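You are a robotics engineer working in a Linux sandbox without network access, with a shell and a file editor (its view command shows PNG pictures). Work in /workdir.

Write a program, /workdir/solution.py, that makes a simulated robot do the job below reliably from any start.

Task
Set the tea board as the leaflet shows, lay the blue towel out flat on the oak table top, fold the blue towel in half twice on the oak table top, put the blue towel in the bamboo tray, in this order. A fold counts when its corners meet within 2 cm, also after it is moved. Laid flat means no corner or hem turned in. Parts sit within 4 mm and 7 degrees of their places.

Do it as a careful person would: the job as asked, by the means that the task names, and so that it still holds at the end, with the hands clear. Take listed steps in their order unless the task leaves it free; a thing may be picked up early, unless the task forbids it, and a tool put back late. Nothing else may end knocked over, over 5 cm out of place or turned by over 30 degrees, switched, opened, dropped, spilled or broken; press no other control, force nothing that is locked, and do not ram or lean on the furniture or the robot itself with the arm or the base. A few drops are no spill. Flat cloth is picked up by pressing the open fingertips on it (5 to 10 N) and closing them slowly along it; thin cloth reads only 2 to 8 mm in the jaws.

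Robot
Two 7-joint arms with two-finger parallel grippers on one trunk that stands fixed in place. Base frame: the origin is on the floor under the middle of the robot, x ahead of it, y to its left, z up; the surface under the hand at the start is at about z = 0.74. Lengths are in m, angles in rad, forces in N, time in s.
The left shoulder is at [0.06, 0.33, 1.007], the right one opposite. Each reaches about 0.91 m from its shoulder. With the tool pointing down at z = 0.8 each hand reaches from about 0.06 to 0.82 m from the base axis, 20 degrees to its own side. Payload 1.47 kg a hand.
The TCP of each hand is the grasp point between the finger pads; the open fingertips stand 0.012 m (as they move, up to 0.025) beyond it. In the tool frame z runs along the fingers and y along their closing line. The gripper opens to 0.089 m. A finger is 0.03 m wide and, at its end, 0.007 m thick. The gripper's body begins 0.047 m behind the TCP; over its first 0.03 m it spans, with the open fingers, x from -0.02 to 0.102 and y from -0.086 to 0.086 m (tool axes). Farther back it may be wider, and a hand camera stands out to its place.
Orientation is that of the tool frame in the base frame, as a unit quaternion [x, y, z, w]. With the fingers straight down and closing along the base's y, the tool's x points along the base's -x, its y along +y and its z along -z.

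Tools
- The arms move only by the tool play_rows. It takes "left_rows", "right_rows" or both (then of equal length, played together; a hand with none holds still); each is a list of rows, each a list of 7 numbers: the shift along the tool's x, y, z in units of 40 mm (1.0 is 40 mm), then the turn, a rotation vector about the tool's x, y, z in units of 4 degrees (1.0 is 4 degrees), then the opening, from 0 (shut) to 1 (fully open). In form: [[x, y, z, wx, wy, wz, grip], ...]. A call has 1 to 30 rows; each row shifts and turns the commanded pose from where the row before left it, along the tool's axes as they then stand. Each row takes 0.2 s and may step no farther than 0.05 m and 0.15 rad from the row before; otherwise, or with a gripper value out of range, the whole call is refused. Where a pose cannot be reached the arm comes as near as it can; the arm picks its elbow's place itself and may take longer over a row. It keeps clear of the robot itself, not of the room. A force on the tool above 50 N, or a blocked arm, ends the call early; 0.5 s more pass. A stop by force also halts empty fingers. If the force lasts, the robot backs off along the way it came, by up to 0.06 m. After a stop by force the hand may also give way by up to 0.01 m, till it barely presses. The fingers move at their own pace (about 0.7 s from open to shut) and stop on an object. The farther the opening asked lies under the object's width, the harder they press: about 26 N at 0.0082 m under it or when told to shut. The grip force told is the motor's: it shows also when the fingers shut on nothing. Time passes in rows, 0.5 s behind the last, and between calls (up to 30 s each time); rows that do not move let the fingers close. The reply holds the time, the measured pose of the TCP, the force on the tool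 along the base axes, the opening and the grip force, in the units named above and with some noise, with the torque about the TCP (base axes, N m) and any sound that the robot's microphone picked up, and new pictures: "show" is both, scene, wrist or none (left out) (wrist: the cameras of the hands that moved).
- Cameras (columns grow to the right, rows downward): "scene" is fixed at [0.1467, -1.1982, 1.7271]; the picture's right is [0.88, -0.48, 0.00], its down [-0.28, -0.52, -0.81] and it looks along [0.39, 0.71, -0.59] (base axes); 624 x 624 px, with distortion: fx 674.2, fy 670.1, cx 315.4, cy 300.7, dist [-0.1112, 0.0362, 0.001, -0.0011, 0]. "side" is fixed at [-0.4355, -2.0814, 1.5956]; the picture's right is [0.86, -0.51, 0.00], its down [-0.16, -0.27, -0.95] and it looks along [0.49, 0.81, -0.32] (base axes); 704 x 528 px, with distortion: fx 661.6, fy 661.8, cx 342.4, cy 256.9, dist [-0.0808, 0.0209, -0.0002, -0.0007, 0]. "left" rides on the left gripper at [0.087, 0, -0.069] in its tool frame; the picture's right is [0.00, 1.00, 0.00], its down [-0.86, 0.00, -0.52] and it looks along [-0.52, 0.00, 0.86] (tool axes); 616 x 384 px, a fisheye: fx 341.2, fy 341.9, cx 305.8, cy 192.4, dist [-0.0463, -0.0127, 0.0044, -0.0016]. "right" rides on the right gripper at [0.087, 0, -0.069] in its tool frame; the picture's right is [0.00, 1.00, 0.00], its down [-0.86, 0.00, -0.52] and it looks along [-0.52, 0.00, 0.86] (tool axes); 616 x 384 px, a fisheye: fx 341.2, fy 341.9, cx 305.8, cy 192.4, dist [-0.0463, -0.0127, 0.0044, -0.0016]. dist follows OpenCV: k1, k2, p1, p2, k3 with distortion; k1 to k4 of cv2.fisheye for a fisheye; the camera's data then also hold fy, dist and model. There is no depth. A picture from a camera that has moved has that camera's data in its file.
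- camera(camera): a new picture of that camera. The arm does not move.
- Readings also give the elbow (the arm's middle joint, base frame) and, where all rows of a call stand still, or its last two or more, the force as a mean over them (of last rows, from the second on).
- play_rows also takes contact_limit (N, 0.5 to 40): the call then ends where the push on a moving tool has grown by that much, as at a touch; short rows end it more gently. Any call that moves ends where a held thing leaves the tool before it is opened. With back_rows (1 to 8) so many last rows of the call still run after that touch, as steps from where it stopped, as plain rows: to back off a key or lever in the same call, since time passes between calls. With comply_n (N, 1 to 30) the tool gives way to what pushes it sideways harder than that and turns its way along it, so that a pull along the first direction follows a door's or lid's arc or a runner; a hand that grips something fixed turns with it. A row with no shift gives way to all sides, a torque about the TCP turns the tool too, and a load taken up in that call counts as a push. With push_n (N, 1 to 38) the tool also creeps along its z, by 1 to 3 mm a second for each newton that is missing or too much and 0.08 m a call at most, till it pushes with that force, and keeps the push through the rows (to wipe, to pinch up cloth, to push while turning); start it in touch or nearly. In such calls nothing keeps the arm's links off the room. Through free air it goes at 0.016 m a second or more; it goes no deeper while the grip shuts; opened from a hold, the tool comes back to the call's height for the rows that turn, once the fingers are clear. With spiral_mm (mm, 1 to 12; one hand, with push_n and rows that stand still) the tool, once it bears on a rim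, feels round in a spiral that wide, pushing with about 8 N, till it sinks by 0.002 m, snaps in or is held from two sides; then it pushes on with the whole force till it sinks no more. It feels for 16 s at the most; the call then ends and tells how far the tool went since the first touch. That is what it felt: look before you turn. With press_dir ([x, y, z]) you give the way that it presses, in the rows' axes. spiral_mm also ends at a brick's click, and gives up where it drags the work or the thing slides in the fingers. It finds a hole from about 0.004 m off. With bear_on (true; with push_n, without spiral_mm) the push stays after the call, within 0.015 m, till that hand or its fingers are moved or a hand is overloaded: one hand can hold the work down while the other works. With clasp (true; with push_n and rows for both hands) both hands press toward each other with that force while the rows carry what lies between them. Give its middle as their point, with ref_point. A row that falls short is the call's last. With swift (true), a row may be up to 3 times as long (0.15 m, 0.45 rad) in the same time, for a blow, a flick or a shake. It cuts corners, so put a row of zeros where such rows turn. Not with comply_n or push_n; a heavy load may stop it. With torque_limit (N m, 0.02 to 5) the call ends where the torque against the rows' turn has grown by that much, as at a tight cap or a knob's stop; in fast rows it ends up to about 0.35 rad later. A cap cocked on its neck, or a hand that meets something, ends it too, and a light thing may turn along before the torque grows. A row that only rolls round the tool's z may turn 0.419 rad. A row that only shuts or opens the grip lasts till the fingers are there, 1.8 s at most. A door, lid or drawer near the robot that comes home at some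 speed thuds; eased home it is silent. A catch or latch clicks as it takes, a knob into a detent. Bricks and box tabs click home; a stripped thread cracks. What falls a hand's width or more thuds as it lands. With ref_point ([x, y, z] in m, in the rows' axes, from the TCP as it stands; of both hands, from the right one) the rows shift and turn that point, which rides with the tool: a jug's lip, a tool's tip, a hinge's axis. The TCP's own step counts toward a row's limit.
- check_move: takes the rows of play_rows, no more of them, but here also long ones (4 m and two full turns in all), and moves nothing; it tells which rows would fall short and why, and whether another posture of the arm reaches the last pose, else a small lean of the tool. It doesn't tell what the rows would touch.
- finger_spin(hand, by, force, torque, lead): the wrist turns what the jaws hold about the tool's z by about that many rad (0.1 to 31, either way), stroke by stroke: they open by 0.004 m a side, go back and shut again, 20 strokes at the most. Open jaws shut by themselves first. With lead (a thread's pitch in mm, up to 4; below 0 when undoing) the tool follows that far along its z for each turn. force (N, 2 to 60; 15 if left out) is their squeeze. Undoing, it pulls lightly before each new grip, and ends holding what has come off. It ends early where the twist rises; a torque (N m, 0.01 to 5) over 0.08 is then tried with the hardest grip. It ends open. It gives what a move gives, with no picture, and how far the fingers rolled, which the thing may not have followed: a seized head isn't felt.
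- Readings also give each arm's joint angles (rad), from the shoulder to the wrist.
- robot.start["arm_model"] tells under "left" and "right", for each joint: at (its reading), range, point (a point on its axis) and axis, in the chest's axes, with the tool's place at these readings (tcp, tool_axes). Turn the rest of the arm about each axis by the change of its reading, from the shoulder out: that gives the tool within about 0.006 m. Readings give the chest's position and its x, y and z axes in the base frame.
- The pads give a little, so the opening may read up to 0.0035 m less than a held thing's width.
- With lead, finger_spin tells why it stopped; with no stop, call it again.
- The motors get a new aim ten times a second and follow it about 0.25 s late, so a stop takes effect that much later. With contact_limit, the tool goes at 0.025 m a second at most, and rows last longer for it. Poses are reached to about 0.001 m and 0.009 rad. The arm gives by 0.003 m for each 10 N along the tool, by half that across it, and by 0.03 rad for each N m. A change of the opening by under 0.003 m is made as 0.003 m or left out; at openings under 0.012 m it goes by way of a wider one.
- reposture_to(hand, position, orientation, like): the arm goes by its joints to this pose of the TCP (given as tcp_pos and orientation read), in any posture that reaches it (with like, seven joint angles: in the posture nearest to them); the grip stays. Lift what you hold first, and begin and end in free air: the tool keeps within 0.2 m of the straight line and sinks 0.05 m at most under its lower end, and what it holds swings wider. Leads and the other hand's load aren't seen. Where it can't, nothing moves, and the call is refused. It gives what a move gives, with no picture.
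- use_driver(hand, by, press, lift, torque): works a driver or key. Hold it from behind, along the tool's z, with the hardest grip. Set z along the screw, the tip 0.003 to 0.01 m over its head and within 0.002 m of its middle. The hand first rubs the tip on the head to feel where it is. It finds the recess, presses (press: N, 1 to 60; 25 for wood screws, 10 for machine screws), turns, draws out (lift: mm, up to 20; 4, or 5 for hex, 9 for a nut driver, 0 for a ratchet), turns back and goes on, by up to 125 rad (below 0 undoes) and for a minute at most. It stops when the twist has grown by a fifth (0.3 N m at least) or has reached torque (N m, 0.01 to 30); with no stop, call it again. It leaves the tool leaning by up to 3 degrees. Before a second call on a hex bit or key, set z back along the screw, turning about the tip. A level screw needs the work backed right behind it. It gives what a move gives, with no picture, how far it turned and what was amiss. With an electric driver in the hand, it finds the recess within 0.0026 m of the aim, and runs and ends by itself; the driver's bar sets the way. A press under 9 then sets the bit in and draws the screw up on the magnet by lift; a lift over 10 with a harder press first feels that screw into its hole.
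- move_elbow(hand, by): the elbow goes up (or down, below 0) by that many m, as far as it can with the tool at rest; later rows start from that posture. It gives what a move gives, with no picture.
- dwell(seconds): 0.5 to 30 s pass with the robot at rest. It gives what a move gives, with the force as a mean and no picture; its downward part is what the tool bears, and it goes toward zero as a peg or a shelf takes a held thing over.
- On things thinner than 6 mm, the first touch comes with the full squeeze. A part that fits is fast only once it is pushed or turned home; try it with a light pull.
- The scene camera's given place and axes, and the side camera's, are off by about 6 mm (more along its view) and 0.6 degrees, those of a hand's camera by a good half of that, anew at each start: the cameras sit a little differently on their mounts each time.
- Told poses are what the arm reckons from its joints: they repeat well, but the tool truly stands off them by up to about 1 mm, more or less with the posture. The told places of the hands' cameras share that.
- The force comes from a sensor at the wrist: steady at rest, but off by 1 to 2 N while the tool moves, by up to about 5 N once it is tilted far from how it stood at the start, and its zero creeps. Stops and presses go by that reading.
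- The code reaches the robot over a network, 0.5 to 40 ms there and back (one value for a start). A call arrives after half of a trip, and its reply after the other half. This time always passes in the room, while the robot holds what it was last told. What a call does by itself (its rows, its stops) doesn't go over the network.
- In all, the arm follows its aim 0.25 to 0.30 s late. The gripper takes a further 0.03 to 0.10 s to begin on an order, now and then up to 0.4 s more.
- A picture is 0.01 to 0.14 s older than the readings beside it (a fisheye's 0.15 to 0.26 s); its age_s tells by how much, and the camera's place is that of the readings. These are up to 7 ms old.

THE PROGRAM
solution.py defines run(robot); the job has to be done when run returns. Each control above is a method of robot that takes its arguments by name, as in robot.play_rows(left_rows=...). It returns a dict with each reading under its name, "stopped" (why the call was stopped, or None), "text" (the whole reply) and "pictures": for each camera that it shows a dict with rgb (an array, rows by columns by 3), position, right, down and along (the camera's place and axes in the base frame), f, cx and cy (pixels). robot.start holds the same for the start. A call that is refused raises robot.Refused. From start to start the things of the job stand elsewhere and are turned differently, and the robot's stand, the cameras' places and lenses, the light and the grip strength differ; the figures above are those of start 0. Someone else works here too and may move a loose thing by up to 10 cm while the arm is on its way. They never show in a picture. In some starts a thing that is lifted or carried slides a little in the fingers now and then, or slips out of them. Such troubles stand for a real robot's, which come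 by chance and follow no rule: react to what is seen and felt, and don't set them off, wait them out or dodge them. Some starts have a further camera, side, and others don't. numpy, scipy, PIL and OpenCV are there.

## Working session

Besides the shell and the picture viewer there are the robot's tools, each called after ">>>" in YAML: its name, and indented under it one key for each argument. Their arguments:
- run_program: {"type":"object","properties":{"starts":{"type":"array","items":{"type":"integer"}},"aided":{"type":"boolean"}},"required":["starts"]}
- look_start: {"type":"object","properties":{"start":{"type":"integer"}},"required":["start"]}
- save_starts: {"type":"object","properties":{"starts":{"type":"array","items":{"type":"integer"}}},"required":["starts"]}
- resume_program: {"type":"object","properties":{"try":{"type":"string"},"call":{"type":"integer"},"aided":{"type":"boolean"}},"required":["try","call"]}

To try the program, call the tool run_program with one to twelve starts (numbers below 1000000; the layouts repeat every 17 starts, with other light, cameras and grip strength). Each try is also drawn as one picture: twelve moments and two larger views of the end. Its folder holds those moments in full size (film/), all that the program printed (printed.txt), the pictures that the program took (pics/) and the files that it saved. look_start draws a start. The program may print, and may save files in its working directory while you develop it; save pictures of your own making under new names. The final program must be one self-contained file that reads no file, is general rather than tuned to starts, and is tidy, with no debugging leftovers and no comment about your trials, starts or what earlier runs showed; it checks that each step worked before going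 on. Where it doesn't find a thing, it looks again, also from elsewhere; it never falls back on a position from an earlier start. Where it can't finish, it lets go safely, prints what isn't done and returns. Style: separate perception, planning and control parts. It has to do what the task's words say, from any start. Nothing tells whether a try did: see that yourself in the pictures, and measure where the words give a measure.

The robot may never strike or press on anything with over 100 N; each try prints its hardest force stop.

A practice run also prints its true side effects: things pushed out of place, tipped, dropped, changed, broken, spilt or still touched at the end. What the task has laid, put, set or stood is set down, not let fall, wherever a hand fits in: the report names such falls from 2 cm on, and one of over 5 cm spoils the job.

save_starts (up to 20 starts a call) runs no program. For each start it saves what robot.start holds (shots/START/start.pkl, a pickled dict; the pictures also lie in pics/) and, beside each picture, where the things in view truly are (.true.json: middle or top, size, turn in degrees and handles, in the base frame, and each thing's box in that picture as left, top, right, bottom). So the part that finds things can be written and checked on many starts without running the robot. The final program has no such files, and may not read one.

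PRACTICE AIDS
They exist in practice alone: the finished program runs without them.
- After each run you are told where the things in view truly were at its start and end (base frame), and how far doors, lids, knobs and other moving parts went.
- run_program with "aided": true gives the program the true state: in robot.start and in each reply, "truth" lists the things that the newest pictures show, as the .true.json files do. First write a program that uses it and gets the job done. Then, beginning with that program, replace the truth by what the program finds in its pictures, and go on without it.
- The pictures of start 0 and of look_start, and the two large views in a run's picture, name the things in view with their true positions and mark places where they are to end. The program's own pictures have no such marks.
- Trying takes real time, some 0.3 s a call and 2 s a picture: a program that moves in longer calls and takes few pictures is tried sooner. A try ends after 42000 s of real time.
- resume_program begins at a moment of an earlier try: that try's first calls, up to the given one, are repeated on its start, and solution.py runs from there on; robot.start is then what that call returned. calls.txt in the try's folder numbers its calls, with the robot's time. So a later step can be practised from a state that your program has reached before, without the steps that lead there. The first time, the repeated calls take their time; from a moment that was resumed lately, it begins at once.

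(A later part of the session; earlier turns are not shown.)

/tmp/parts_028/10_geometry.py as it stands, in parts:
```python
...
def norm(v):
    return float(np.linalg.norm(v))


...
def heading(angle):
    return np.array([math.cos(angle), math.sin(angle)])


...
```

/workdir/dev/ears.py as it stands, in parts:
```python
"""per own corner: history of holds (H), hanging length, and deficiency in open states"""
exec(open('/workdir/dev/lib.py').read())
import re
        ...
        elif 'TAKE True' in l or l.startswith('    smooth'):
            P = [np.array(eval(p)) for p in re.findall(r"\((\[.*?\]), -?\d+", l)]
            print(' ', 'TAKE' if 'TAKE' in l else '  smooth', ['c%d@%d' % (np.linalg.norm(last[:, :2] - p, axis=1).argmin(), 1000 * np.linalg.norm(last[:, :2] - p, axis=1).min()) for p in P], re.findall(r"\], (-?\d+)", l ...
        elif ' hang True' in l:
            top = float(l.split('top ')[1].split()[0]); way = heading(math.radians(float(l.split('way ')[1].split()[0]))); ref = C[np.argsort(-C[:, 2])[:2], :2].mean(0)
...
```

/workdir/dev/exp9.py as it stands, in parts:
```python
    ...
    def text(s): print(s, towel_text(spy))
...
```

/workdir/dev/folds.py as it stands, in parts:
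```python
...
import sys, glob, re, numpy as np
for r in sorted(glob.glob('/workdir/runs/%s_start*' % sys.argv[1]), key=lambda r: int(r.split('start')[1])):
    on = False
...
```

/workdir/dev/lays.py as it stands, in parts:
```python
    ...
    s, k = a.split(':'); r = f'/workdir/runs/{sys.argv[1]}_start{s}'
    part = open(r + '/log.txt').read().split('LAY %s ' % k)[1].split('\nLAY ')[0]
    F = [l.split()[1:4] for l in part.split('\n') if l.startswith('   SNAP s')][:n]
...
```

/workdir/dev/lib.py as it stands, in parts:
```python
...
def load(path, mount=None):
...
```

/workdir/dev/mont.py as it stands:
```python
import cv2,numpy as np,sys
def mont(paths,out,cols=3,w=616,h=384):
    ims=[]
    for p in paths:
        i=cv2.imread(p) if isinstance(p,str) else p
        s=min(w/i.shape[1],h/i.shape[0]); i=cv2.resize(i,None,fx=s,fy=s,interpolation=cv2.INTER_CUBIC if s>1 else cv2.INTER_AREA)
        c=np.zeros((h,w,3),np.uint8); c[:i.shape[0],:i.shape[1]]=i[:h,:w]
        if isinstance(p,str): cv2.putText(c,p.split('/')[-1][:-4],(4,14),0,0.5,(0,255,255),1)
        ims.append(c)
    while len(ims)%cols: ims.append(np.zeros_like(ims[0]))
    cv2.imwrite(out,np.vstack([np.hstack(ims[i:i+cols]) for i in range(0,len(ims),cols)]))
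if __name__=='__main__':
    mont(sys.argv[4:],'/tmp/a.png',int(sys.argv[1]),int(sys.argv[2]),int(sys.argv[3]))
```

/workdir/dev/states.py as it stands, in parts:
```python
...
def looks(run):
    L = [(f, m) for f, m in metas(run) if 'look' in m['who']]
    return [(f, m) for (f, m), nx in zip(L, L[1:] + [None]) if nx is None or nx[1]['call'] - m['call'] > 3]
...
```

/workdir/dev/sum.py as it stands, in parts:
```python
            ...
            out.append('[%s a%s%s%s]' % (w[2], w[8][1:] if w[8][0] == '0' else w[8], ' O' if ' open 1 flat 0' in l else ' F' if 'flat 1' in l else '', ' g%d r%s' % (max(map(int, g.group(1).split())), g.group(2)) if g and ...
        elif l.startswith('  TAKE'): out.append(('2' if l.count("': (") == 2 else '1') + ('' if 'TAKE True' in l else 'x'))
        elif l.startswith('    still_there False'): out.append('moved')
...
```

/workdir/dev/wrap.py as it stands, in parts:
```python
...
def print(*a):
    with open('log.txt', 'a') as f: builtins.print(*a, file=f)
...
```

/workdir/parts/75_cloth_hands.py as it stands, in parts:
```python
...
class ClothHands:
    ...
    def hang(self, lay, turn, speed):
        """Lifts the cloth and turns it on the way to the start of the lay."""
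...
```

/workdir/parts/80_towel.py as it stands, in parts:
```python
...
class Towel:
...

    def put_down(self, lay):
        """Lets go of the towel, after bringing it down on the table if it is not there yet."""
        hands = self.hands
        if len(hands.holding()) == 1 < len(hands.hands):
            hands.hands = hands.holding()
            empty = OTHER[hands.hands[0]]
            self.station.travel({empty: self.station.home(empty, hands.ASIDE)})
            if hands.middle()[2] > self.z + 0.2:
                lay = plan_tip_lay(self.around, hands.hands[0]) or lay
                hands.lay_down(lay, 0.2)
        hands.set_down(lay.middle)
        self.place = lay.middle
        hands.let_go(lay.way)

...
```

View /tmp/a.png

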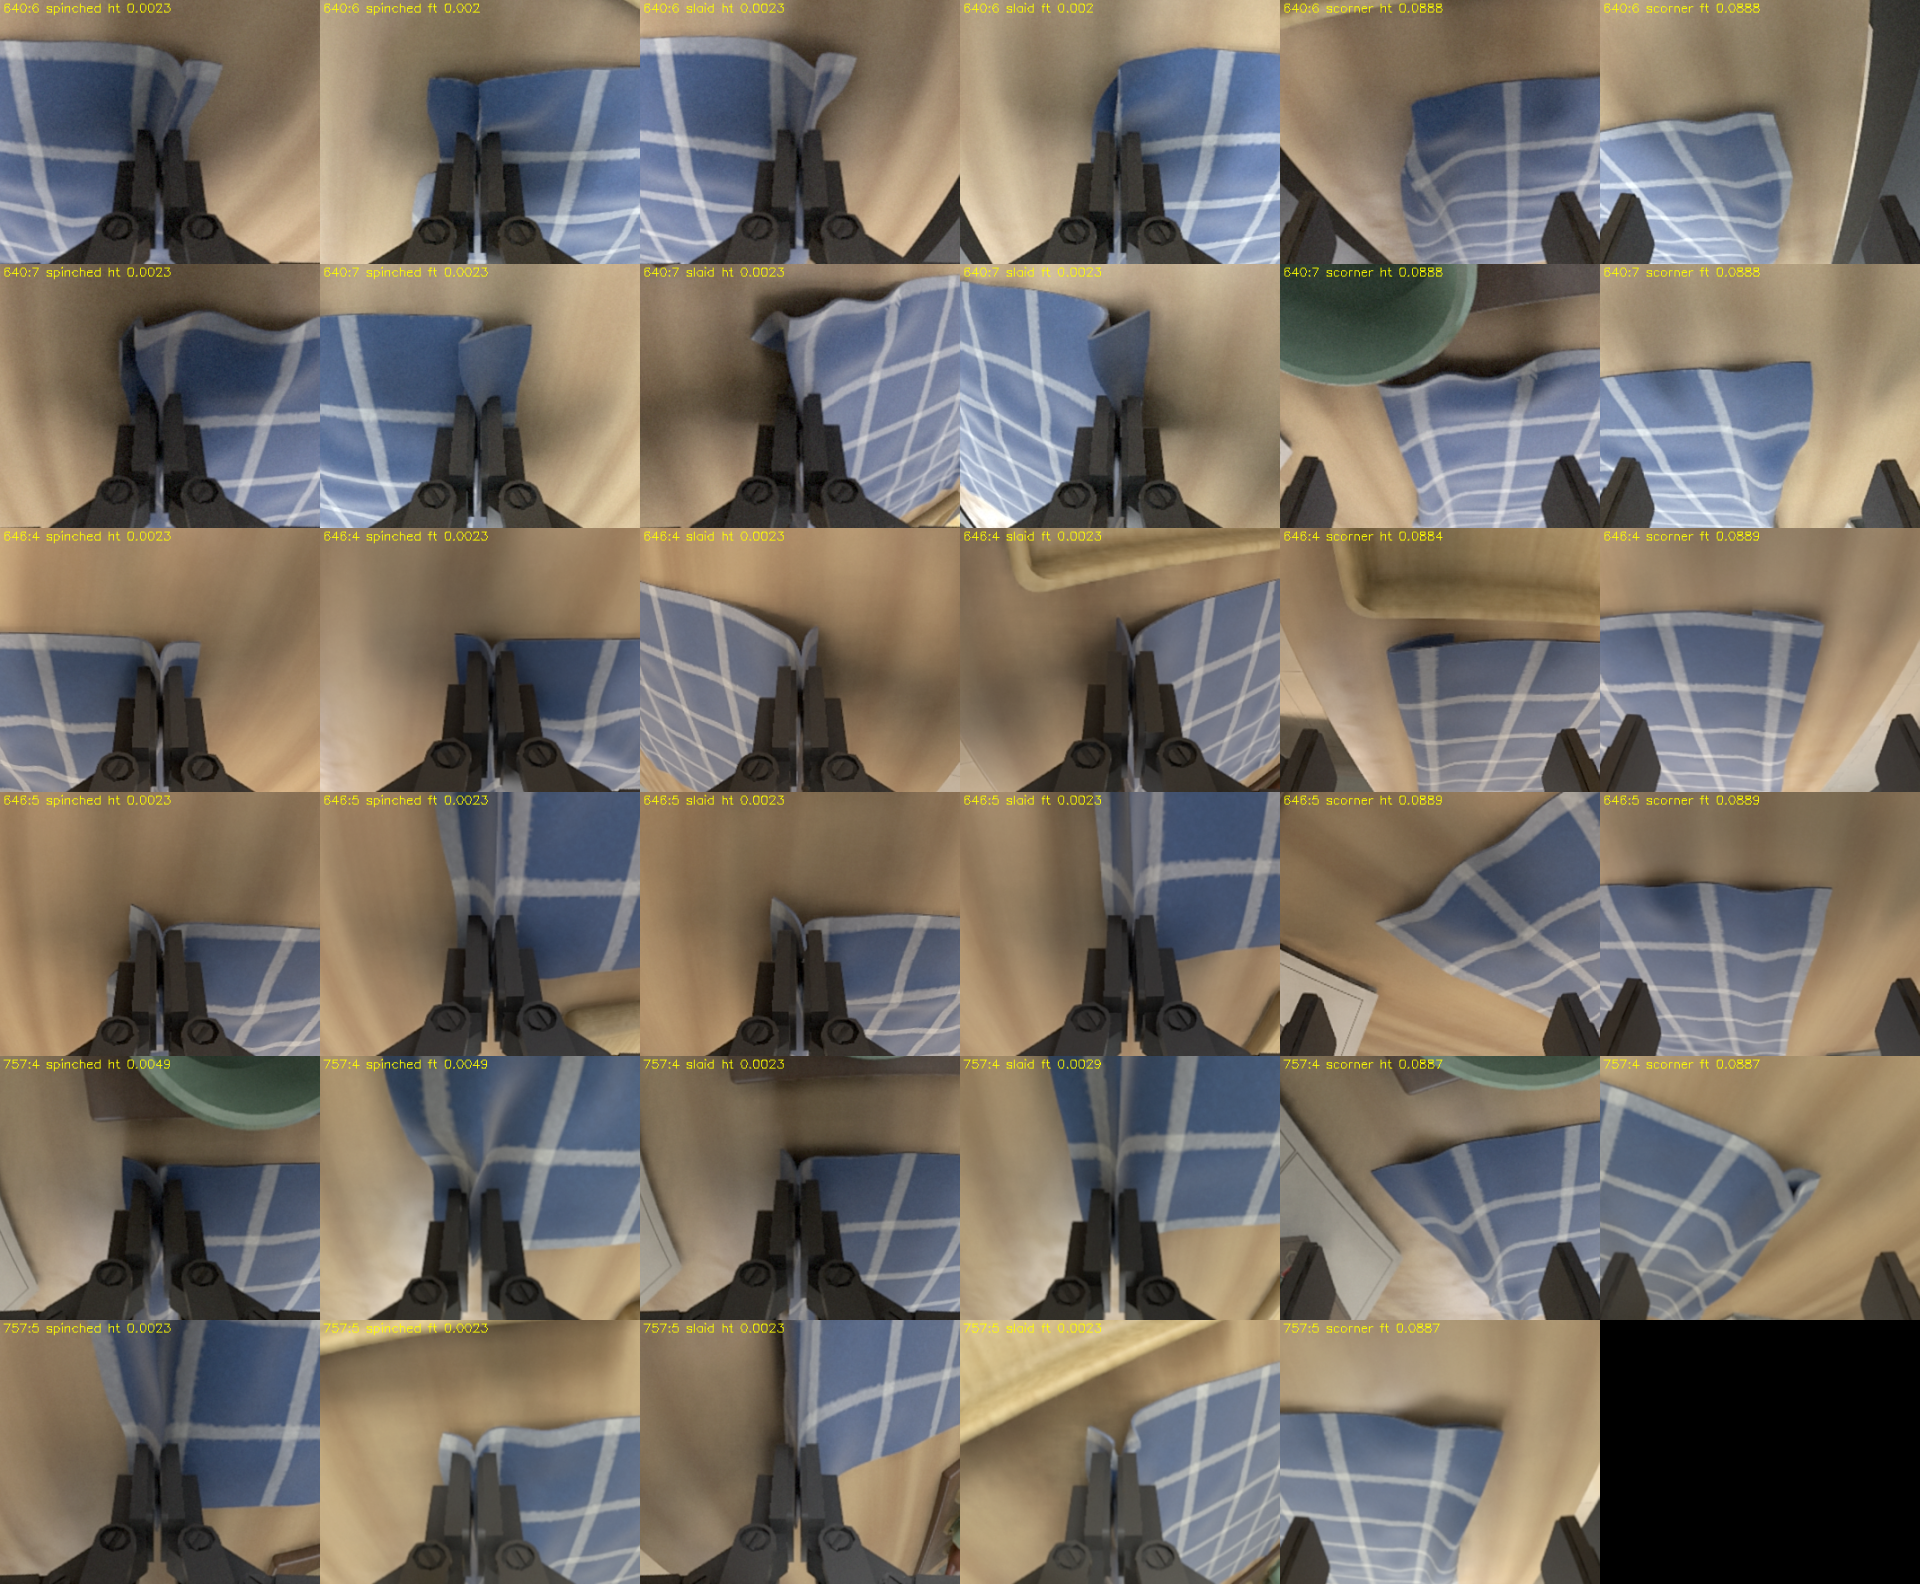

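```bash
cd /workdir; cat > dev/held.py <<'E'
"""held.py RUN : for lays that start from an open towel, how far the held and the trailing corners end from their places"""
exec(open('/workdir/dev/lib.py').read())
import re
rows = []
for run in sorted(glob.glob('/workdir/runs/%s_start*' % sys.argv[1])):
    name = run.split('/')[-1]; text = open(run + '/log.txt').read(); parts = text.split('\nLAY ')
    C = lambda l: np.array(eval(l[l.rindex('[['):]))
    prev = None
    for part in parts:
        L = part.split('\n'); looks = [l for l in L if l.startswith('LOOK') and 'd01' in l]
        take = [l for l in L if 'TAKE True' in l]; hang = [l for l in L if ' hang True' in l]; df = [l for l in L if 'draw_flat True' in l or 'put_down' in l]
        if prev is not None and take and hang and looks and take[0].count("': (") == 2 and float(looks[0].split('| open ')[1].split()[0]) > 0.8:
            P = [np.array(eval(p)) for p in re.findall(r"\((\[.*?\]), -?\d+", take[0])]; a, b = C(prev), C(looks[0])
            held = [int(np.linalg.norm(a[:, :2] - p, axis=1).argmin()) for p in P]
            way = heading(math.radians(float(hang[0].split('way ')[1].split()[0]))); rest = [i for i in range(4) if i not in held]
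            if len(rest) == 2:
                back = (b[rest, :2] @ way).min()
                ops = re.findall(r"0\.\d+", [l for l in L if ' pinch ' in l][0])
                ln = [1000 * min(norm(b[h] - b[r]) for r in rest if (h - r) % 2) if any((h - r) % 2 for r in rest) else 0 for h in held]
                rows.append((L[0].split(' ', 1)[1], name[4:], L[0].split()[0], 'before %.2f' % float(prev.split('| open ')[1].split()[0]), 'after', looks[0].split('| open ')[1][:14], 'held', held, 'ops', ops, 'len', np.round(ln).astype(int).tolist(), 'z', np.round(b[held, 2] * 1000 - 740).astype(int).tolist(), 'hem %d %d' % (1000 * norm(b[held[0]] - b[held[1]]), 1000 * norm(b[rest[0]] - b[rest[1]]))))
        if looks: prev = looks[-1]
for r in sorted(rows): print(*r)
E
python3 dev/held.py 029 | tr -d "',"
```

```text
lean 0.0 start620 10 before 0.88 after 0.89 top 0.756 held [0 1] ops [0.0023 0.0023] len [254 219] z [1 5] hem 279 292
lean 0.0 start620 6 before 0.69 after 0.97 top 0.750 held [0 1] ops [0.0031 0.0023] len [282 264] z [1 1] hem 265 285
lean 0.0 start620 8 before 0.90 after 0.93 top 0.755 held [0 1] ops [0.0023 0.0023] len [282 228] z [2 1] hem 264 277
lean 0.0 start640 6 before 0.92 after 0.93 top 0.759 held [0 1] ops [0.0023 0.002] len [281 217] z [6 1] hem 282 287
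lean 0.0 start646 3 before 0.47 after 0.92 top 0.763 held [0 3] ops [0.0016 0.0075] len [269 297] z [1 1] hem 227 294
lean 0.0 start646 5 before 0.90 after 0.98 top 0.749 held [0 3] ops [0.0023 0.0023] len [287 296] z [1 1] hem 292 298
lean 0.0 start682 10 before 0.90 after 0.93 top 0.764 held [0 1] ops [0.0024 0.0024] len [255 293] z [1 7] hem 281 283
lean 0.0 start682 6 before 0.60 after 0.90 top 0.760 held [2 1] ops [0.0024 0.0071] len [245 293] z [1 6] hem 276 286
lean 0.0 start700 4 before 0.90 after 0.94 top 0.760 held [3 0] ops [0.0023 0.0023] len [284 292] z [1 8] hem 278 288
lean 0.0 start700 6 before 0.90 after 0.98 top 0.752 held [3 0] ops [0.0023 0.0029] len [284 290] z [1 11] hem 283 290
lean 0.0 start718 11 before 0.87 after 0.91 top 0.760 held [0 3] ops [0.006 0.0024] len [224 288] z [8 8] hem 288 263
lean 0.0 start736 5 before 0.56 after 0.82 top 0.766 held [2 1] ops [0.0023 0.0023] len [253 204] z [1 22] hem 257 250
lean 0.0 start757 10 before 0.93 after 0.92 top 0.759 held [2 1] ops [0.0023 0.0049] len [296 238] z [1 5] hem 290 290
lean 0.0 start757 4 before 0.92 after 0.90 top 0.763 held [2 1] ops [0.0049 0.0049] len [293 220] z [1 12] hem 285 287
lean 0.0 start757 6 before 0.93 after 0.93 top 0.757 held [2 1] ops [0.0064 0.0043] len [295 235] z [1 5] hem 291 293
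lean 0.0 start757 8 before 0.94 after 0.97 top 0.762 held [2 1] ops [0.0023 0.0023] len [296 249] z [1 1] hem 285 294
lean 0.0 start778 10 before 0.83 after 0.88 top 0.762 held [3 0] ops [0.0024 0.0024] len [226 239] z [19 1] hem 274 280
lean 0.0 start778 8 before 0.83 after 0.90 top 0.765 held [2 1] ops [0.0075 0.0021] len [211 279] z [1 4] hem 271 281
lean 0.0 start797 3 before 0.57 after 0.91 top 0.767 held [0 1] ops [0.0023 0.0023] len [275 239] z [1 1] hem 289 268
lean 0.0 start797 5 before 0.86 after 0.85 top 0.761 held [3 2] ops [0.0023 0.0023] len [232 202] z [4 1] hem 262 291
lean 0.0 start815 11 before 0.90 after 0.97 top 0.755 held [3 2] ops [0.0023 0.0023] len [253 276] z [11 1] hem 267 272
lean 0.0 start815 3 before 0.83 after 0.98 top 0.753 held [3 2] ops [0.0029 0.0023] len [262 293] z [3 1] hem 277 292
lean 0.0 start815 5 before 0.96 after 0.92 top 0.766 held [0 1] ops [0.0023 0.0029] len [279 296] z [4 1] hem 269 278
lean 0.0 start815 7 before 0.92 after 0.94 top 0.761 held [0 1] ops [0.0023 0.0023] len [280 294] z [4 1] hem 277 275
lean 0.0 start815 9 before 0.91 after 1.00 top 0.753 held [3 2] ops [0.0023 0.0023] len [260 293] z [5 1] hem 274 291
lean 0.45 start620 7 before 0.97 after 0.90 top 0.756 held [3 2] ops [0.0023 0.0023] len [278 210] z [8 1] hem 276 268
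lean 0.45 start620 9 before 0.89 after 0.88 top 0.755 held [0 1] ops [0.0023 0.0023] len [256 216] z [1 8] hem 280 277
lean 0.45 start640 5 before 0.53 after 0.92 top 0.759 held [3 2] ops [0.0023 0.0023] len [281 210] z [15 1] hem 285 287
lean 0.45 start640 7 before 0.93 after 0.92 top 0.757 held [3 2] ops [0.0023 0.0023] len [265 287] z [5 1] hem 268 291
lean 0.45 start646 4 before 0.92 after 0.90 top 0.748 held [1 2] ops [0.0023 0.0023] len [238 239] z [1 1] hem 298 295
lean 0.45 start682 11 before 0.93 after 0.91 top 0.750 held [3 2] ops [0.0024 0.0024] len [254 239] z [1 1] hem 282 292
lean 0.45 start682 13 before 0.88 after 0.92 top 0.753 held [0 1] ops [0.006 0.0024] len [229 254] z [1 1] hem 282 283
lean 0.45 start682 7 before 0.90 after 0.94 top 0.761 held [3 0] ops [0.0024 0.0024] len [289 288] z [4 1] hem 277 291
lean 0.45 start682 9 before 0.57 after 0.90 top 0.748 held [3 2] ops [0.0024 0.0024] len [253 238] z [1 1] hem 281 292
lean 0.45 start700 3 before 0.62 after 0.90 top 0.765 held [2 1] ops [0.0023 0.0029] len [265 293] z [1 3] hem 259 263
lean 0.45 start700 5 before 0.94 after 0.90 top 0.765 held [2 1] ops [0.0023 0.0023] len [273 286] z [1 1] hem 251 290
lean 0.45 start718 10 before 0.57 after 0.87 top 0.770 held [1 2] ops [0.006 0.0024] len [233 252] z [2 1] hem 239 287
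lean 0.45 start718 12 before 0.91 after 0.87 top 0.757 held [2 3] ops [0.0024 0.0024] len [237 253] z [1 1] hem 281 271
lean 0.45 start757 11 before 0.92 after 0.91 top 0.759 held [3 0] ops [0.0023 0.0023] len [224 295] z [2 4] hem 287 290
lean 0.45 start757 3 before 0.60 after 0.92 top 0.760 held [2 1] ops [0.0064 0.0023] len [289 233] z [1 1] hem 293 260
lean 0.45 start757 5 before 0.90 after 0.93 top 0.759 held [3 0] ops [0.0023 0.0023] len [236 289] z [2 2] hem 293 289
lean 0.45 start757 7 before 0.93 after 0.94 top 0.759 held [3 0] ops [0.0023 0.0023] len [236 296] z [2 1] hem 294 292
lean 0.45 start757 9 before 0.97 after 0.93 top 0.758 held [3 0] ops [0.0023 0.0023] len [237 292] z [4 2] hem 287 293
lean 0.45 start778 5 before 0.68 after 0.83 top 0.766 held [2 1] ops [0.0024 0.006] len [184 287] z [1 6] hem 282 268
lean 0.45 start778 7 before 0.72 after 0.83 top 0.761 held [3 0] ops [0.0024 0.0024] len [218 234] z [19 1] hem 276 282
lean 0.45 start778 9 before 0.90 after 0.83 top 0.764 held [2 1] ops [0.0081 0.0024] len [184 289] z [2 6] hem 265 279
lean 0.45 start797 4 before 0.91 after 0.86 top 0.764 held [0 1] ops [0.0023 0.0023] len [223 212] z [1 3] hem 291 270
lean 0.45 start797 6 before 0.85 after 0.83 top 0.764 held [0 1] ops [0.0023 0.0068] len [194 213] z [3 5] hem 293 268
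lean 0.45 start815 10 before 1.00 after 0.90 top 0.761 held [0 1] ops [0.0023 0.0023] len [235 243] z [1 2] hem 246 275
lean 0.45 start815 2 before 0.37 after 0.83 top 0.762 held [0 2] ops [0.0032 0.0023] len [188 280] z [1 1] hem 359 342
lean 0.45 start815 4 before 0.98 after 0.96 top 0.760 held [0 1] ops [0.0023 0.0023] len [279 295] z [5 1] hem 285 278
lean 0.45 start815 6 before 0.92 after 0.92 top 0.760 held [3 2] ops [0.0023 0.0029] len [260 240] z [5 1] hem 275 292
lean 0.45 start815 8 before 0.94 after 0.91 top 0.758 held [0 1] ops [0.0023 0.0023] len [226 294] z [1 1] hem 279 277
```

```bash
cd /workdir; sed -E 's/ M\[[^]]*\]//g; s/real=[0-9]+//; s/ q .*$//' runs/029_start664/trace.txt | sed -n '42,90p' | cut -c1-170; python3 - <<'E'
import glob,json
last=None
for f in sorted(glob.glob('/workdir/runs/029_start664/pics/*.meta')):
    m=json.load(open(f)); t=[t for t in m['truth'] if t['name']=='teapot lid']
    if t and (t[0]['centre'],t[0]['tilt'])!=last: print(m['call'],f[-14:],t[0]); last=(t[0]['centre'],t[0]['tilt'])
E
```

```text
42 camera pics/052_right.png hover/look_from/view
43 t=73.5  hover/look_from/travel  | r [0.4442, -0.3392, 0.8319] F[0.1, -0.3, 0.2] op0.0340 ff0
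44 camera pics/055_right.png hover/look_from/view
45 t=74.8  set_part/take_and_set/grip  | r [0.4429, -0.3383, 0.8007] F[0.5, 0.2, 0.1] op0.0340 ff0
46 t=76.2  set_part/take_and_set/grip  | r [0.4431, -0.3384, 0.7844] F[0.0, -0.5, 0.1] op0.0340 ff0
47 t=77.4  take_and_set/grip/jaws  | r [0.4429, -0.3384, 0.7841] F[-0.2, -0.4, 0.0] op0.0157 ff28
48 t=79.9  take_and_set/deliver/carry stopped in row 9 (right hand): the held thing left the tool; the commanded pose is now the measured one | r [0.54, -0.2341, 0.8838] 
49 t=81.1  take_and_set/let_go/jaws  | r [0.54, -0.2342, 0.8839] F[0.1, -0.2, 0.0] op0.0340 ff0
50 t=82.0  set_part/take_and_set/let_go  | r [0.5397, -0.2341, 0.9065] F[0.4, -0.3, -0.2] op0.0340 ff0
51 t=88.0  lookout/look_from/travel  | r [0.4088, 0.0198, 1.069] F[0.4, -0.7, 0.3] op0.0888 ff0
52 camera pics/065_right.png lookout/look_from/view
53 t=90.9  lookout/look_from/travel  | r [0.4088, -0.3601, 1.0685] F[0.1, 0.0, -0.1] op0.0888 ff0
54 camera pics/067_right.png lookout/look_from/view
55 t=95.6  hover/look_from/travel  | r [0.4998, -0.2286, 0.8308] F[0.4, -0.4, 0.4] op0.0340 ff0
56 camera pics/070_right.png hover/look_from/view
57 t=100.7  lookout/look_from/travel  | r [0.4087, 0.0205, 1.0684] F[-0.2, -0.4, 0.0] op0.0888 ff0
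58 camera pics/073_right.png lookout/look_from/view
59 t=103.5  lookout/look_from/travel  | r [0.4075, -0.3596, 1.0685] F[-0.1, -0.4, 0.3] op0.0888 ff0
60 camera pics/075_right.png lookout/look_from/view
61 t=108.3  hover/look_from/travel  | r [0.4989, -0.2283, 0.8314] F[0.1, -0.5, 0.5] op0.0335 ff0
62 camera pics/078_right.png hover/look_from/view
63 t=113.3  lookout/look_from/travel  | r [0.4078, 0.0199, 1.0677] F[-0.1, -0.5, 0.4] op0.0888 ff0
64 camera pics/080_right.png lookout/look_from/view
65 t=116.2  lookout/look_from/travel  | r [0.4093, -0.3602, 1.0698] F[0.3, -0.4, 0.1] op0.0888 ff0
66 t=117.2  look_from/travel/raise_elbow  | r [0.4094, -0.3597, 1.0697] F[0.2, -0.3, 0.5] op0.0888 ff0
67 camera pics/084_right.png lookout/look_from/view
68 t=122.0  hover/look_from/travel  | r [0.4993, -0.2311, 0.8313] F[0.0, 0.1, 0.3] op0.0340 ff0
69 camera pics/086_right.png hover/look_from/view
70 t=123.2  look_from/travel/unwind  | r [0.4988, -0.2304, 0.9395] F[-0.2, -0.2, 0.3] op0.0340 ff0
71 t=124.3  look_from/travel/unwind  | r [0.4306, -0.2808, 1.041] F[-0.1, 0.1, 0.6] op0.0340 ff0
72 t=127.9  travel/unwind/reposture  | r [0.3595, -0.3301, 1.0397] F[0.1, -0.4, 0.2] op0.0340 ff0
73 t=132.3  lookout/look_from/travel  | r [0.4094, 0.02, 1.0688] F[0.0, -0.5, 0.4] op0.0888 ff0
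74 camera pics/093_right.png lookout/look_from/view
75 t=135.1  lookout/look_from/travel  | r [0.4086, -0.3606, 1.0669] F[0.5, -0.4, -0.1] op0.0888 ff0
76 camera pics/095_right.png lookout/look_from/view
77 t=139.8  hover/look_from/travel  | r [0.5001, -0.2279, 0.8323] F[-0.1, -0.5, 0.3] op0.0335 ff0
78 camera pics/098_right.png hover/look_from/view
79 t=144.9  lookout/look_from/travel  | r [0.4092, 0.0206, 1.0678] F[-0.1, -0.6, 0.5] op0.0883 ff0
80 camera pics/100_right.png lookout/look_from/view
81 t=147.8  lookout/look_from/travel  | r [0.4079, -0.36, 1.0687] F[-0.1, 0.0, 0.1] op0.0883 ff0
82 camera pics/103_right.png lookout/look_from/view
83 t=152.7  hover/look_from/travel  | r [0.4999, -0.2279, 0.8323] F[0.4, 0.1, -0.3] op0.0335 ff0
84 camera pics/105_right.png hover/look_from/view
85 t=157.7  lookout/look_from/travel  | r [0.4082, 0.0208, 1.0677] F[0.0, -0.4, 0.1] op0.0888 ff0
86 camera pics/108_right.png lookout/look_from/view
87 t=160.6  lookout/look_from/travel  | r [0.4084, -0.3597, 1.0677] F[0.1, -0.4, -0.2] op0.0888 ff0
88 camera pics/110_right.png lookout/look_from/view
4 005_right.meta {'name': 'teapot lid', 'centre': [0.444, -0.339, 0.756], 'size': [0.058, 0.058, 0.032], 'yaw': -156.0, 'tilt': 0, 'foot_top_z': [0.74, 0.772]}
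52 065_right.meta {'name': 'teapot lid', 'centre': [0.493, -0.23, 0.763], 'size': [0.058, 0.058, 0.032], 'yaw': -172.0, 'tilt': 28, 'foot_top_z': [0.734, 0.792]}
```

```bash
cd /workdir; grep -l "deliver/carry" runs/*/trace.txt | wc -l; grep -E "left the tool" runs/*/trace.txt | grep -E "deliver|lower|set_part" | cut -c1-260; echo; grep -h "take_and_set/grip/jaws" runs/02[189]*/trace.txt | grep -o "op0.01[0-9]*" | sort | uniq -c; grep -h "^48 " runs/029_start664/trace.txt; sed -n 1,60p parts/22_tea_sight.py; python3 - <<'E'
import sys; sys.path.insert(0,'/workdir/dev')
from mont import mont
import cv2
r='/workdir/runs/029_start664/pics/'
mont([cv2.imread(r+f) for f in ('055_right.png','067_right.png','070_right.png','086_right.png')],'/tmp/a.png',2,616,384)
E
```

```text
56
runs/008_start5/trace.txt:49 t=74.6 real=216 take_and_set/deliver/carry stopped in row 5 (right hand): the held thing left the tool; the commanded pose is now the measured one | r [0.4041, -0.1705, 0.8066] F[-0.1, 0.2, -0.2] op0.0012 ff0 q7 0.25
runs/014_start168/trace.txt:48 t=78.0 real=236 take_and_set/deliver/carry stopped in row 5 (right hand): the held thing left the tool; the commanded pose is now the measured one | r [0.4185, -0.0706, 0.8357] F[-0.3, -0.1, -0.3] op0.0009 ff0 q 0.1 0.1 0.5 2.3 -
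runs/028_start500/trace.txt:22 t=38.5 real=132 take_and_set/deliver/carry stopped in row 5 (right hand): the held thing left the tool; the commanded pose is now the measured one | r [0.4357, -0.4255, 0.8678] F[0.1, -0.1, -0.1] op0.0741 M[0.02, 0.02, 0.0] ff0 q
runs/029_start664/trace.txt:48 t=79.9 real=263 take_and_set/deliver/carry stopped in row 9 (right hand): the held thing left the tool; the commanded pose is now the measured one | r [0.54, -0.2341, 0.8838] F[0.1, 0.0, -0.1] op0.0019 M[0.01, 0.01, 0.0] ff0 q -0

      6 op0.0155
     17 op0.0156
      3 op0.0157
      2 op0.0159
      5 op0.0160
      4 op0.0161
48 t=79.9 real=263 take_and_set/deliver/carry stopped in row 9 (right hand): the held thing left the tool; the commanded pose is now the measured one | r [0.54, -0.2341, 0.8838] F[0.1, 0.0, -0.1] op0.0019 M[0.01, 0.01, 0.0] ff0 q -0.1 0.2 0.3 2.1 -0.1 0.9 0.1

# ---------------------------------------------------------------- perception: the tea set

def soft(x, width):
    return np.clip(0.5 + x / (2 * width), 0.0, 1.0)


def is_green(t):
    return soft(-0.2 - t[..., 1] + 0.5 * t[..., 2], 0.06)


def is_clay(t):
    return soft(t[..., 1] - 0.135, 0.04)


def is_grey(t):
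    return soft(-0.1 - t[..., 1], 0.03) * soft(-0.17 - t[..., 2], 0.04) * (1 - is_green(t)) * (1 - is_blue(t))


def is_blue(t):
    return soft(-0.47 - t[..., 2], 0.05)


def is_dark_wood(t):
    return soft(-0.35 - t[..., 0], 0.15) * soft(t[..., 1] - 0.015, 0.025) * soft(-0.02 - t[..., 2], 0.03)


def is_oak(t):
    return soft(0.085 - abs(t[..., 1] - 0.01), 0.02) * soft(t[..., 2] + 0.11, 0.03) * soft(t[..., 0] + 0.9, 0.1)


@dataclass(frozen=True, eq=False)
class Kind:
    """A round part. Rims are (radius, height, change of tone outward); bands are
    (inner radius, outer radius, colour test, weight) at the first rim's height."""
    name: str
    radius: float
    height: float
    rims: tuple
    bands: tuple
    grip_width: float
    grip_height: float      # of the fingertips, over the part's foot


LIGHTER, DARKER = (1.0, 0.0, 0.0), (-1.0, 0.0, 0.0)
POT = Kind("teapot", 0.043, 0.064, ((0.0241, 0.064, LIGHTER),),
           ((0.0, 0.036, is_clay, 1.0), (0.0, 0.02, lambda t: soft(-1.05 - t[..., 0], 0.3), 0.3)), 0.086, 0.012)
INFUSER = Kind("infuser", 0.030, 0.038, ((0.0297, 0.038, (0.0, 1.5, 1.5)), (0.0214, 0.038, LIGHTER)),
               ((0.02, 0.028, is_grey, 1.0), (0.033, 0.037, is_grey, -0.8)), 0.059, 0.029)
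LID = Kind("lid", 0.029, 0.032, ((0.0294, 0.0085, (0.3, -2.5, 1.0)),),
           ((0.0, 0.026, is_clay, 1.0), (0.034, 0.039, is_clay, -0.8)), 0.014, 0.019)
CUP = Kind("cup", 0.024, 0.041, ((0.0207, 0.041, LIGHTER),),
           ((0.0, 0.021, is_green, 1.0), (0.03, 0.034, is_green, -0.5)), 0.048, 0.017)

BOARD_SIZE = np.array([0.259, 0.155])
BOARD_TOP, RING_TOP = 0.012, 0.017
POT_SEAT = np.array([-0.0685, 0.0])
CUP_SEATS = np.array([[0.0225, -0.0364], [0.0225, 0.0364], [0.089, -0.0364], [0.089, 0.0364]])
RINGS = [(POT_SEAT, 0.0317, 0.0376)] + [(seat, 0.0169, 0.023) for seat in CUP_SEATS]
```

View /tmp/a.png

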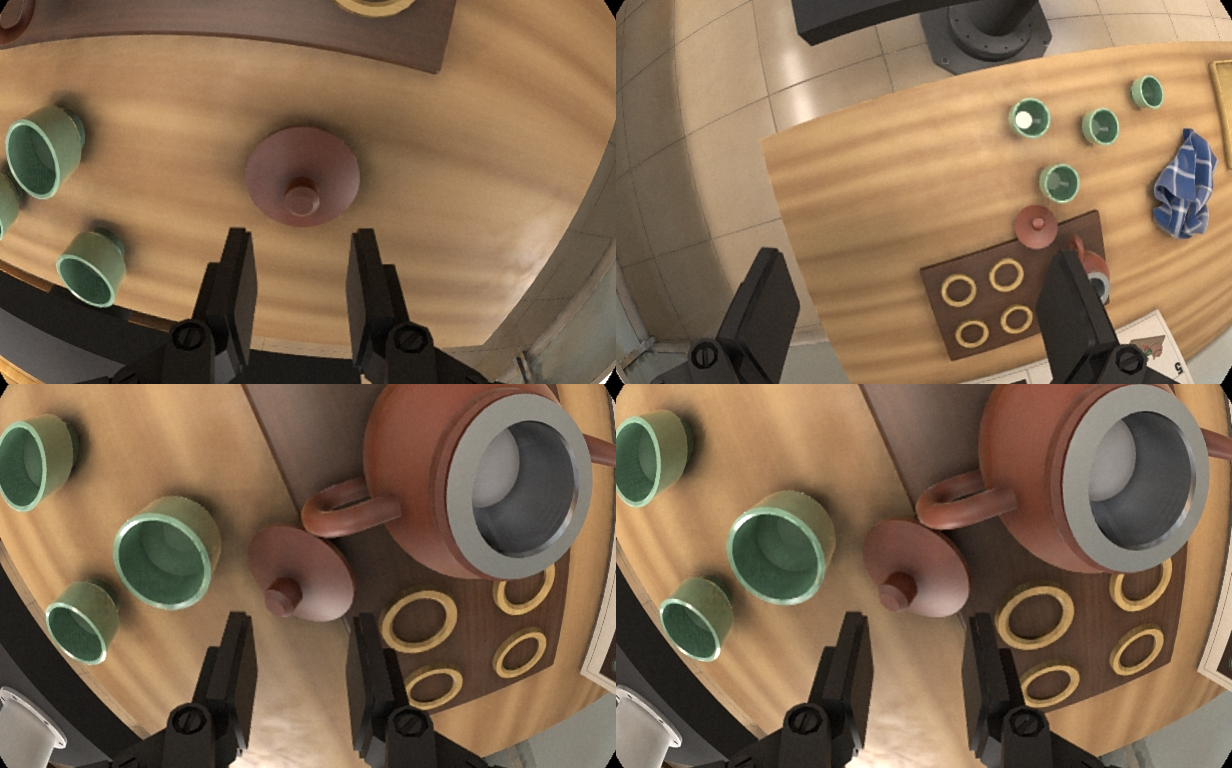

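```bash
cd /workdir; sed -n 60,262p parts/22_tea_sight.py; cat parts/20_view.py
```

```text
@dataclass(eq=False)
class Thing:
    kind: Kind
    foot: np.ndarray        # the middle of its underside
    quality: float = 0.0
    spout: float = 0.0      # the teapot's only: the way that it points


@dataclass
class Board:
    middle: np.ndarray      # on the table
    yaw: float              # from the teapot's seat toward the cups' seats
    quality: float = 0.0

    def point(self, local, height=BOARD_TOP):
        return at(self.middle[:2] + turned(local, self.yaw), self.middle[2] + height)


def spokes(count):
    angles = np.arange(count) * 2 * math.pi / count
    return np.stack([np.cos(angles), np.sin(angles)], -1)


def plane_grid(low, high, step):
    xs, ys = np.arange(low[0], high[0], step), np.arange(low[1], high[1], step)
    return np.stack(np.meshgrid(xs, ys, indexing="ij"), -1)


def part_outline(kind, foot, count=48):
    """Points on a part's rims, their outward normals and the changes of tone across them."""
    out = spokes(count)
    return (np.vstack([foot + at(out * radius, z) for radius, z, _ in kind.rims]),
            np.vstack([at(out, 0.0)] * len(kind.rims)),
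            np.vstack([np.tile(change, (count, 1)) for _, _, change in kind.rims]))


def board_outline(board, eye, rings=RINGS):
    """Like part_outline; a wall that faces the eye ends at its foot, any other at its top."""
    pieces = []
    for seat, inner, outer in rings:
        out = spokes(32)
        pieces.append((seat + out * inner, -out, BOARD_TOP, RING_TOP, DARKER))
        pieces.append((seat + out * outer, out, BOARD_TOP, RING_TOP, DARKER))
    for out in spokes(4):
        along = np.linspace(-0.45, 0.45, 20)[:, None] * left_of(out)
        pieces.append(((out / 2 + along) * BOARD_SIZE, np.tile(out, (20, 1)), 0.0, BOARD_TOP, LIGHTER))
    points, normals, changes = [], [], []
    for local, out, low, high, change in pieces:
        rim, normal = board.point(local, high), at(turned(out, board.yaw), 0.0)
        rim[np.sum((eye - rim) * normal, 1) > 0, 2] -= high - low
        points.append(rim)
        normals.append(normal)
        changes.append(np.tile(change, (len(rim), 1)))
    return np.vstack(points), np.vstack(normals), np.vstack(changes)


def find_edges(view, outline, reach):
    """The sharpest fitting edge along each normal: which points have one, its pixel, the
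    normal in the picture, and how many points are in view."""
    points, normals, changes = outline
    across = view.project(points + normals * 0.001) - view.project(points - normals * 0.001)
    step = 0.002 * 0.5 / max(np.median(np.linalg.norm(across, axis=1)), 0.2)
    count = int(reach / step) + 4
    offsets = np.arange(-count, count + 1) * step
    tones, seen = view.sample(points[:, None] + normals[:, None] * offsets[:, None])
    level = np.einsum("nkc,nc->nk", tones, changes)
    slope = (level[:, 4:] - level[:, :-4]) * (seen[:, 4:] & seen[:, :-4])
    best = np.argmax(slope[:, 1:-1], 1) + 1
    a, b, c = (slope[np.arange(len(best)), best + k] for k in (-1, 0, 1))
    shift = offsets[best + 2] + step * np.clip((a - c) / np.minimum(2 * (a - 2 * b + c), -1e-6), -0.5, 0.5)
    in_view = seen[:, count - 3:count + 4].all(1)
    found = np.flatnonzero(in_view & (b > 0.06) & (b >= a) & (b >= c))
    pixels = view.project(points + normals * shift[:, None])
    tangents = np.cross(UP, normals) * 0.001
    along = view.project(points + tangents) - view.project(points - tangents)
    across = np.stack([along[:, 1], -along[:, 0]], -1) / np.linalg.norm(along, axis=1)[:, None]
    return found, pixels[found], across[found], int(in_view.sum())


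def fit_outline(views, outline_of, guess, spread, reaches=(0.005, 0.002)):
    """Fits the values behind outline_of(values, view) to the edges in the views. spread is how
    far each may stray from the guess. Returns them, and the share of the outline that fits."""
    guess, spread = np.asarray(guess, float), np.asarray(spread, float)
    values, steps, quality = guess, np.zeros(len(guess)), 0.0
    for reach in reaches:
        edges = [find_edges(view, outline_of(values, view), reach) for view in views]

        def misses(trial):
            parts = []
            for view, (found, pixels, across, _) in zip(views, edges):
                points = outline_of(trial, view)[0][found]
                parts.append(np.sum((view.project(points) - pixels) * across, 1))
            return np.concatenate(parts)

        if sum(len(e[0]) for e in edges) < 12:
            return guess, 0.0
        steps = optimize.least_squares(lambda s: np.append(misses(guess + s * spread), 0.3 * s), steps,
                                       loss="cauchy", f_scale=0.6, max_nfev=15, xtol=1e-3, ftol=1e-3).x
        values = guess + steps * spread
        whole = len(views) * len(outline_of(values, views[0])[0])
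        distance = min(norm(outline_of(values, view)[0].mean(0) - view.place) for view in views)
        leeway = max(1.3, 0.0008 * views[0].focal[0] / distance)
        quality = np.sum(abs(misses(values)) < leeway) / max(sum(e[3] for e in edges), 0.45 * whole)
    return values, float(quality)


def fit_part(view, kind, foot, spread=(0.01, 0.01, 0.0), reaches=(0.005, 0.002)):
    """The part's exact place near foot; spread is how unsure that is along each axis."""
    foot, quality = fit_outline([view], lambda foot, _: part_outline(kind, foot), foot, spread, reaches)
    inner, outer, has_colour, _ = kind.bands[0]
    band = np.linspace(inner, outer, 4)[:, None, None] * spokes(16)
    tones, seen = view.sample(foot + at(band, kind.rims[0][1]))
    coloured = seen.any() and has_colour(tones)[seen].mean() > 0.4
    return Thing(kind, foot, quality if coloured else 0.0)


def find_parts(view, kind, z, low, high, most=4):
    """Parts of a kind that stand at the height z within a rectangle, the clearest first."""
    step = 0.002
    grid = plane_grid(np.subtract(low, 0.04), np.add(high, 0.04), step)
    tones, seen = view.sample(at(grid, z + kind.rims[0][1]))
    radius = np.linalg.norm(plane_grid((-0.04, -0.04), (0.041, 0.041), step), axis=-1)
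    score = np.zeros(seen.shape, np.float32)
    for inner, outer, test, weight in kind.bands:
        band = ((radius >= inner) & (radius <= outer)).astype(np.float32)
        hits = cv2.filter2D((test(tones) * seen).astype(np.float32), -1, band / band.sum())
        score += weight * hits
    peaks = np.argwhere((score == ndimage.maximum_filter(score, 15)) & (score > 0.45))
    things = []
    for i, j in sorted(peaks, key=lambda ij: -score[tuple(ij)])[:most + 6]:
        thing = fit_part(view, kind, at(grid[i, j], z), reaches=(0.009, 0.005, 0.002))
        inside = np.all(thing.foot[:2] >= low) and np.all(thing.foot[:2] <= high)
        if inside and thing.quality > 0.62 and all(norm(thing.foot - t.foot) > 0.03 for t in things):
            things.append(thing)
    return sorted(things, key=lambda t: -t.quality)[:most]


SPOUT_LINE = np.array([[0.048, 0.030], [0.053, 0.034], [0.058, 0.039], [0.061, 0.044], [0.064, 0.050], [0.066, 0.054]])
HANDLE_LINE = np.array([[0.046, 0.049], [0.052, 0.050], [0.059, 0.049], [0.065, 0.044], [0.068, 0.036],
                        [0.066, 0.027], [0.059, 0.021], [0.052, 0.020]])


def find_spout(views, foot):
    """The way that the teapot's spout points, and by how much it beats the opposite way."""
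    line = np.vstack([SPOUT_LINE, HANDLE_LINE * [-1, 1]])
    ways = spokes(360)
    points = foot + at(ways[:, None] * line[:, :1], np.broadcast_to(line[:, 1], (360, len(line))))
    aside = at(np.stack([-ways[:, 1], ways[:, 0]], -1), 0.0)[:, None] * 0.008
    scores = np.zeros(360)
    for view in views:
        tones, seen = view.sample(points)
        redness = np.clip(tones[..., 1] - 0.3 * tones[..., 2], 0.05, 0.3) / 0.25
        sight = points - view.place
        beside = np.cross(sight / np.linalg.norm(sight, axis=-1, keepdims=True), foot + 0.032 * UP - points)
        weight = seen * (np.linalg.norm(beside, axis=-1) > 0.043)
        scores += np.sum((redness - 0.7) * weight, 1) / len(line)
    scores = ndimage.gaussian_filter1d(scores, 2, mode="wrap")
    best = int(np.argmax(scores))
    rival = max(scores[(best + k) % 360] for k in range(30, 331))
    return wrap(math.radians(best)), float(scores[best] - rival)


def fit_board(views, board, rings=RINGS, reaches=(0.004, 0.002)):
    def outline(values, view):
        return board_outline(Board(at(values[:2], board.middle[2]), values[2]), view.place, rings)

    values, quality = fit_outline(views, outline, (*board.middle[:2], board.yaw), (0.01, 0.01, 0.05), reaches)
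    return Board(at(values[:2], board.middle[2]), values[2], quality)


def find_board(view, z, low, high, rings=RINGS):
    """The board within a rectangle, or None. Dark wood gives its outline, the rings its front."""
    step = 0.003
    grid = plane_grid(np.subtract(low, 0.16), np.add(high, 0.16), step)
    tones, seen = view.sample(at(grid, z + BOARD_TOP))
    wood = ((is_dark_wood(tones) * (1 - is_clay(tones)) - 0.8 * is_oak(tones) - is_grey(tones)) * seen).astype(np.float32)
    patch = plane_grid((-0.159, -0.159), (0.16, 0.16), step)
    candidates = []
    for yaw in np.radians(np.arange(0, 180, 4)):
        beyond = np.max(abs(turned(patch, -yaw)) - BOARD_SIZE / 2, -1)
        kernel = (beyond < 0) * (1.0 + 2.0 * (beyond > -0.012)) - 3.0 * ((beyond > 0) & (beyond < 0.012))
        score = cv2.filter2D(wood, -1, kernel.astype(np.float32), borderType=cv2.BORDER_CONSTANT)
        i, j = np.unravel_index(np.argmax(score), score.shape)
        candidates.append((score[i, j], grid[i, j], yaw))
    _, middle, yaw = max(candidates, key=lambda c: c[0])
    boards = [fit_board([view], Board(at(middle, z), yaw + flip), rings, (0.008, 0.004, 0.002)) for flip in (0, math.pi)]
    best = max(boards, key=lambda b: b.quality)
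    return best if best.quality > 0.55 else None


def calibrate(views, board):
    """The camera's true seat on its mount and the board's place, from views of it from all round."""
    def outline(values, view):
        view.remount(values[3:])
        return board_outline(Board(at(values[:2], board.middle[2]), values[2]), view.place)

    spread = (0.01, 0.01, 0.05) + (0.003,) * 3 + (0.008,) * 3
    values, quality = fit_outline(views, outline, (*board.middle[:2], board.yaw, *np.zeros(6)), spread,
                                  (0.007, 0.005, 0.003, 0.002))
    return values[3:], Board(at(values[:2], board.middle[2]), values[2], quality)


# ---------------------------------------------------------------- perception: pictures

class View:
    """One picture of a hand camera, with its lens model and colours relative to the oak."""

    def __init__(self, picture, pose, opening, mount):
        self.told_axes, self.told_place = CAMERA_AXES @ pose.axes.T, pose.p + pose.axes @ CAMERA_IN_TOOL
        self.focal = np.array([picture["f"], picture.get("fy", picture["f"])])
        self.middle = np.array([picture["cx"], picture["cy"]])
        self.lens = np.array(picture["dist"], float)
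        self.remount(mount)
        self.rgb = np.asarray(picture["rgb"], np.float32)
        self.clear = self._clear_of_fingers(opening)
        logs = np.log(cv2.GaussianBlur(self.rgb, (0, 0), 0.6) + 6)
        tones = np.dstack([logs[..., 1], logs[..., 0] - logs[..., 1], logs[..., 1] - logs[..., 2]])
        self.tones = (tones - self._oak_tone(tones)).astype(np.float32)

    def remount(self, mount):
        """Corrects the told place by a shift and a turn along the camera's own axes."""
        self.place = self.told_place + mount[:3] @ self.told_axes
        self.axes = Rotation.from_rotvec(mount[3:]).as_matrix() @ self.told_axes

    def project(self, points):
        return self._through_lens((np.asarray(points, float) - self.place) @ self.axes.T)

    def sample(self, points, image=None):
        """The tones (lightness, red over green, green over blue) at points, and which are in view."""
        pixels = self.project(points).astype(np.float32)
        shape = pixels.shape[:-1]
        grid = pixels.reshape(-1, shape[-1] if shape else 1, 2)
        image = self.tones if image is None else image
        values = cv2.remap(image, grid, None, cv2.INTER_LINEAR, borderMode=cv2.BORDER_REPLICATE)
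        seen = cv2.remap(self.clear, grid, None, cv2.INTER_NEAREST)
        return values.reshape(shape + image.shape[2:]), seen.reshape(shape) > 0

    def slide_to(self, points, z):
        """Moves points along their lines of sight to the height z."""
        rays = np.asarray(points, float) - self.place
        return self.place + rays * ((z - self.place[2]) / rays[..., 2])[..., None]

    def _through_lens(self, q):
        r = np.maximum(np.hypot(q[..., 0], q[..., 1]), 1e-9)
        angle = np.minimum(np.arctan2(r, q[..., 2]), 1.4)
        bent = angle * np.polyval([*self.lens[3::-1], 1.0], angle * angle)
        return q[..., :2] * (bent / r)[..., None] * self.focal + self.middle

    def _clear_of_fingers(self, opening):
        height, width = self.rgb.shape[:2]
        clear = np.zeros((height, width), np.uint8)
        clear[2:-2, 2:-2] = 1
        rows, columns = np.mgrid[:height, :width]
        clear[np.hypot(columns - self.middle[0], rows - self.middle[1]) > 335] = 0
        tip = finger_reach(opening)
        for side in (-1, 1):
            for thick, low, high in ((0.009, tip + 0.002, tip - 0.03), (0.013, tip - 0.012, tip - 0.04),
                                     (0.03, tip - 0.032, tip - 0.07)):
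                corners = np.array(list(itertools.product(
                    (-0.017, 0.018), side * (opening / 2 + np.array([-0.002, thick])), (low, high))))
                pixels = self._through_lens((corners - CAMERA_IN_TOOL) @ CAMERA_AXES.T)
                cv2.fillConvexPoly(clear, cv2.convexHull(np.round(pixels).astype(np.int32)), 0)
        return clear

    def _oak_tone(self, tones):
        """The commonest strongly yellow-brown tone of the picture."""
        usable = tones[self.clear > 0][::7]
        warm = usable[(usable[:, 1] + usable[:, 2] > 0.3) & (usable[:, 2] > 0.5 * usable[:, 1])
                      & (usable[:, 1] > 0)]
        warm = warm if len(warm) > 100 else usable
        warm = warm[warm[:, 0] >= np.percentile(warm[:, 0], 30)]
        return np.median(warm[warm[:, 2] >= np.percentile(warm[:, 2], 30)], axis=0)
```

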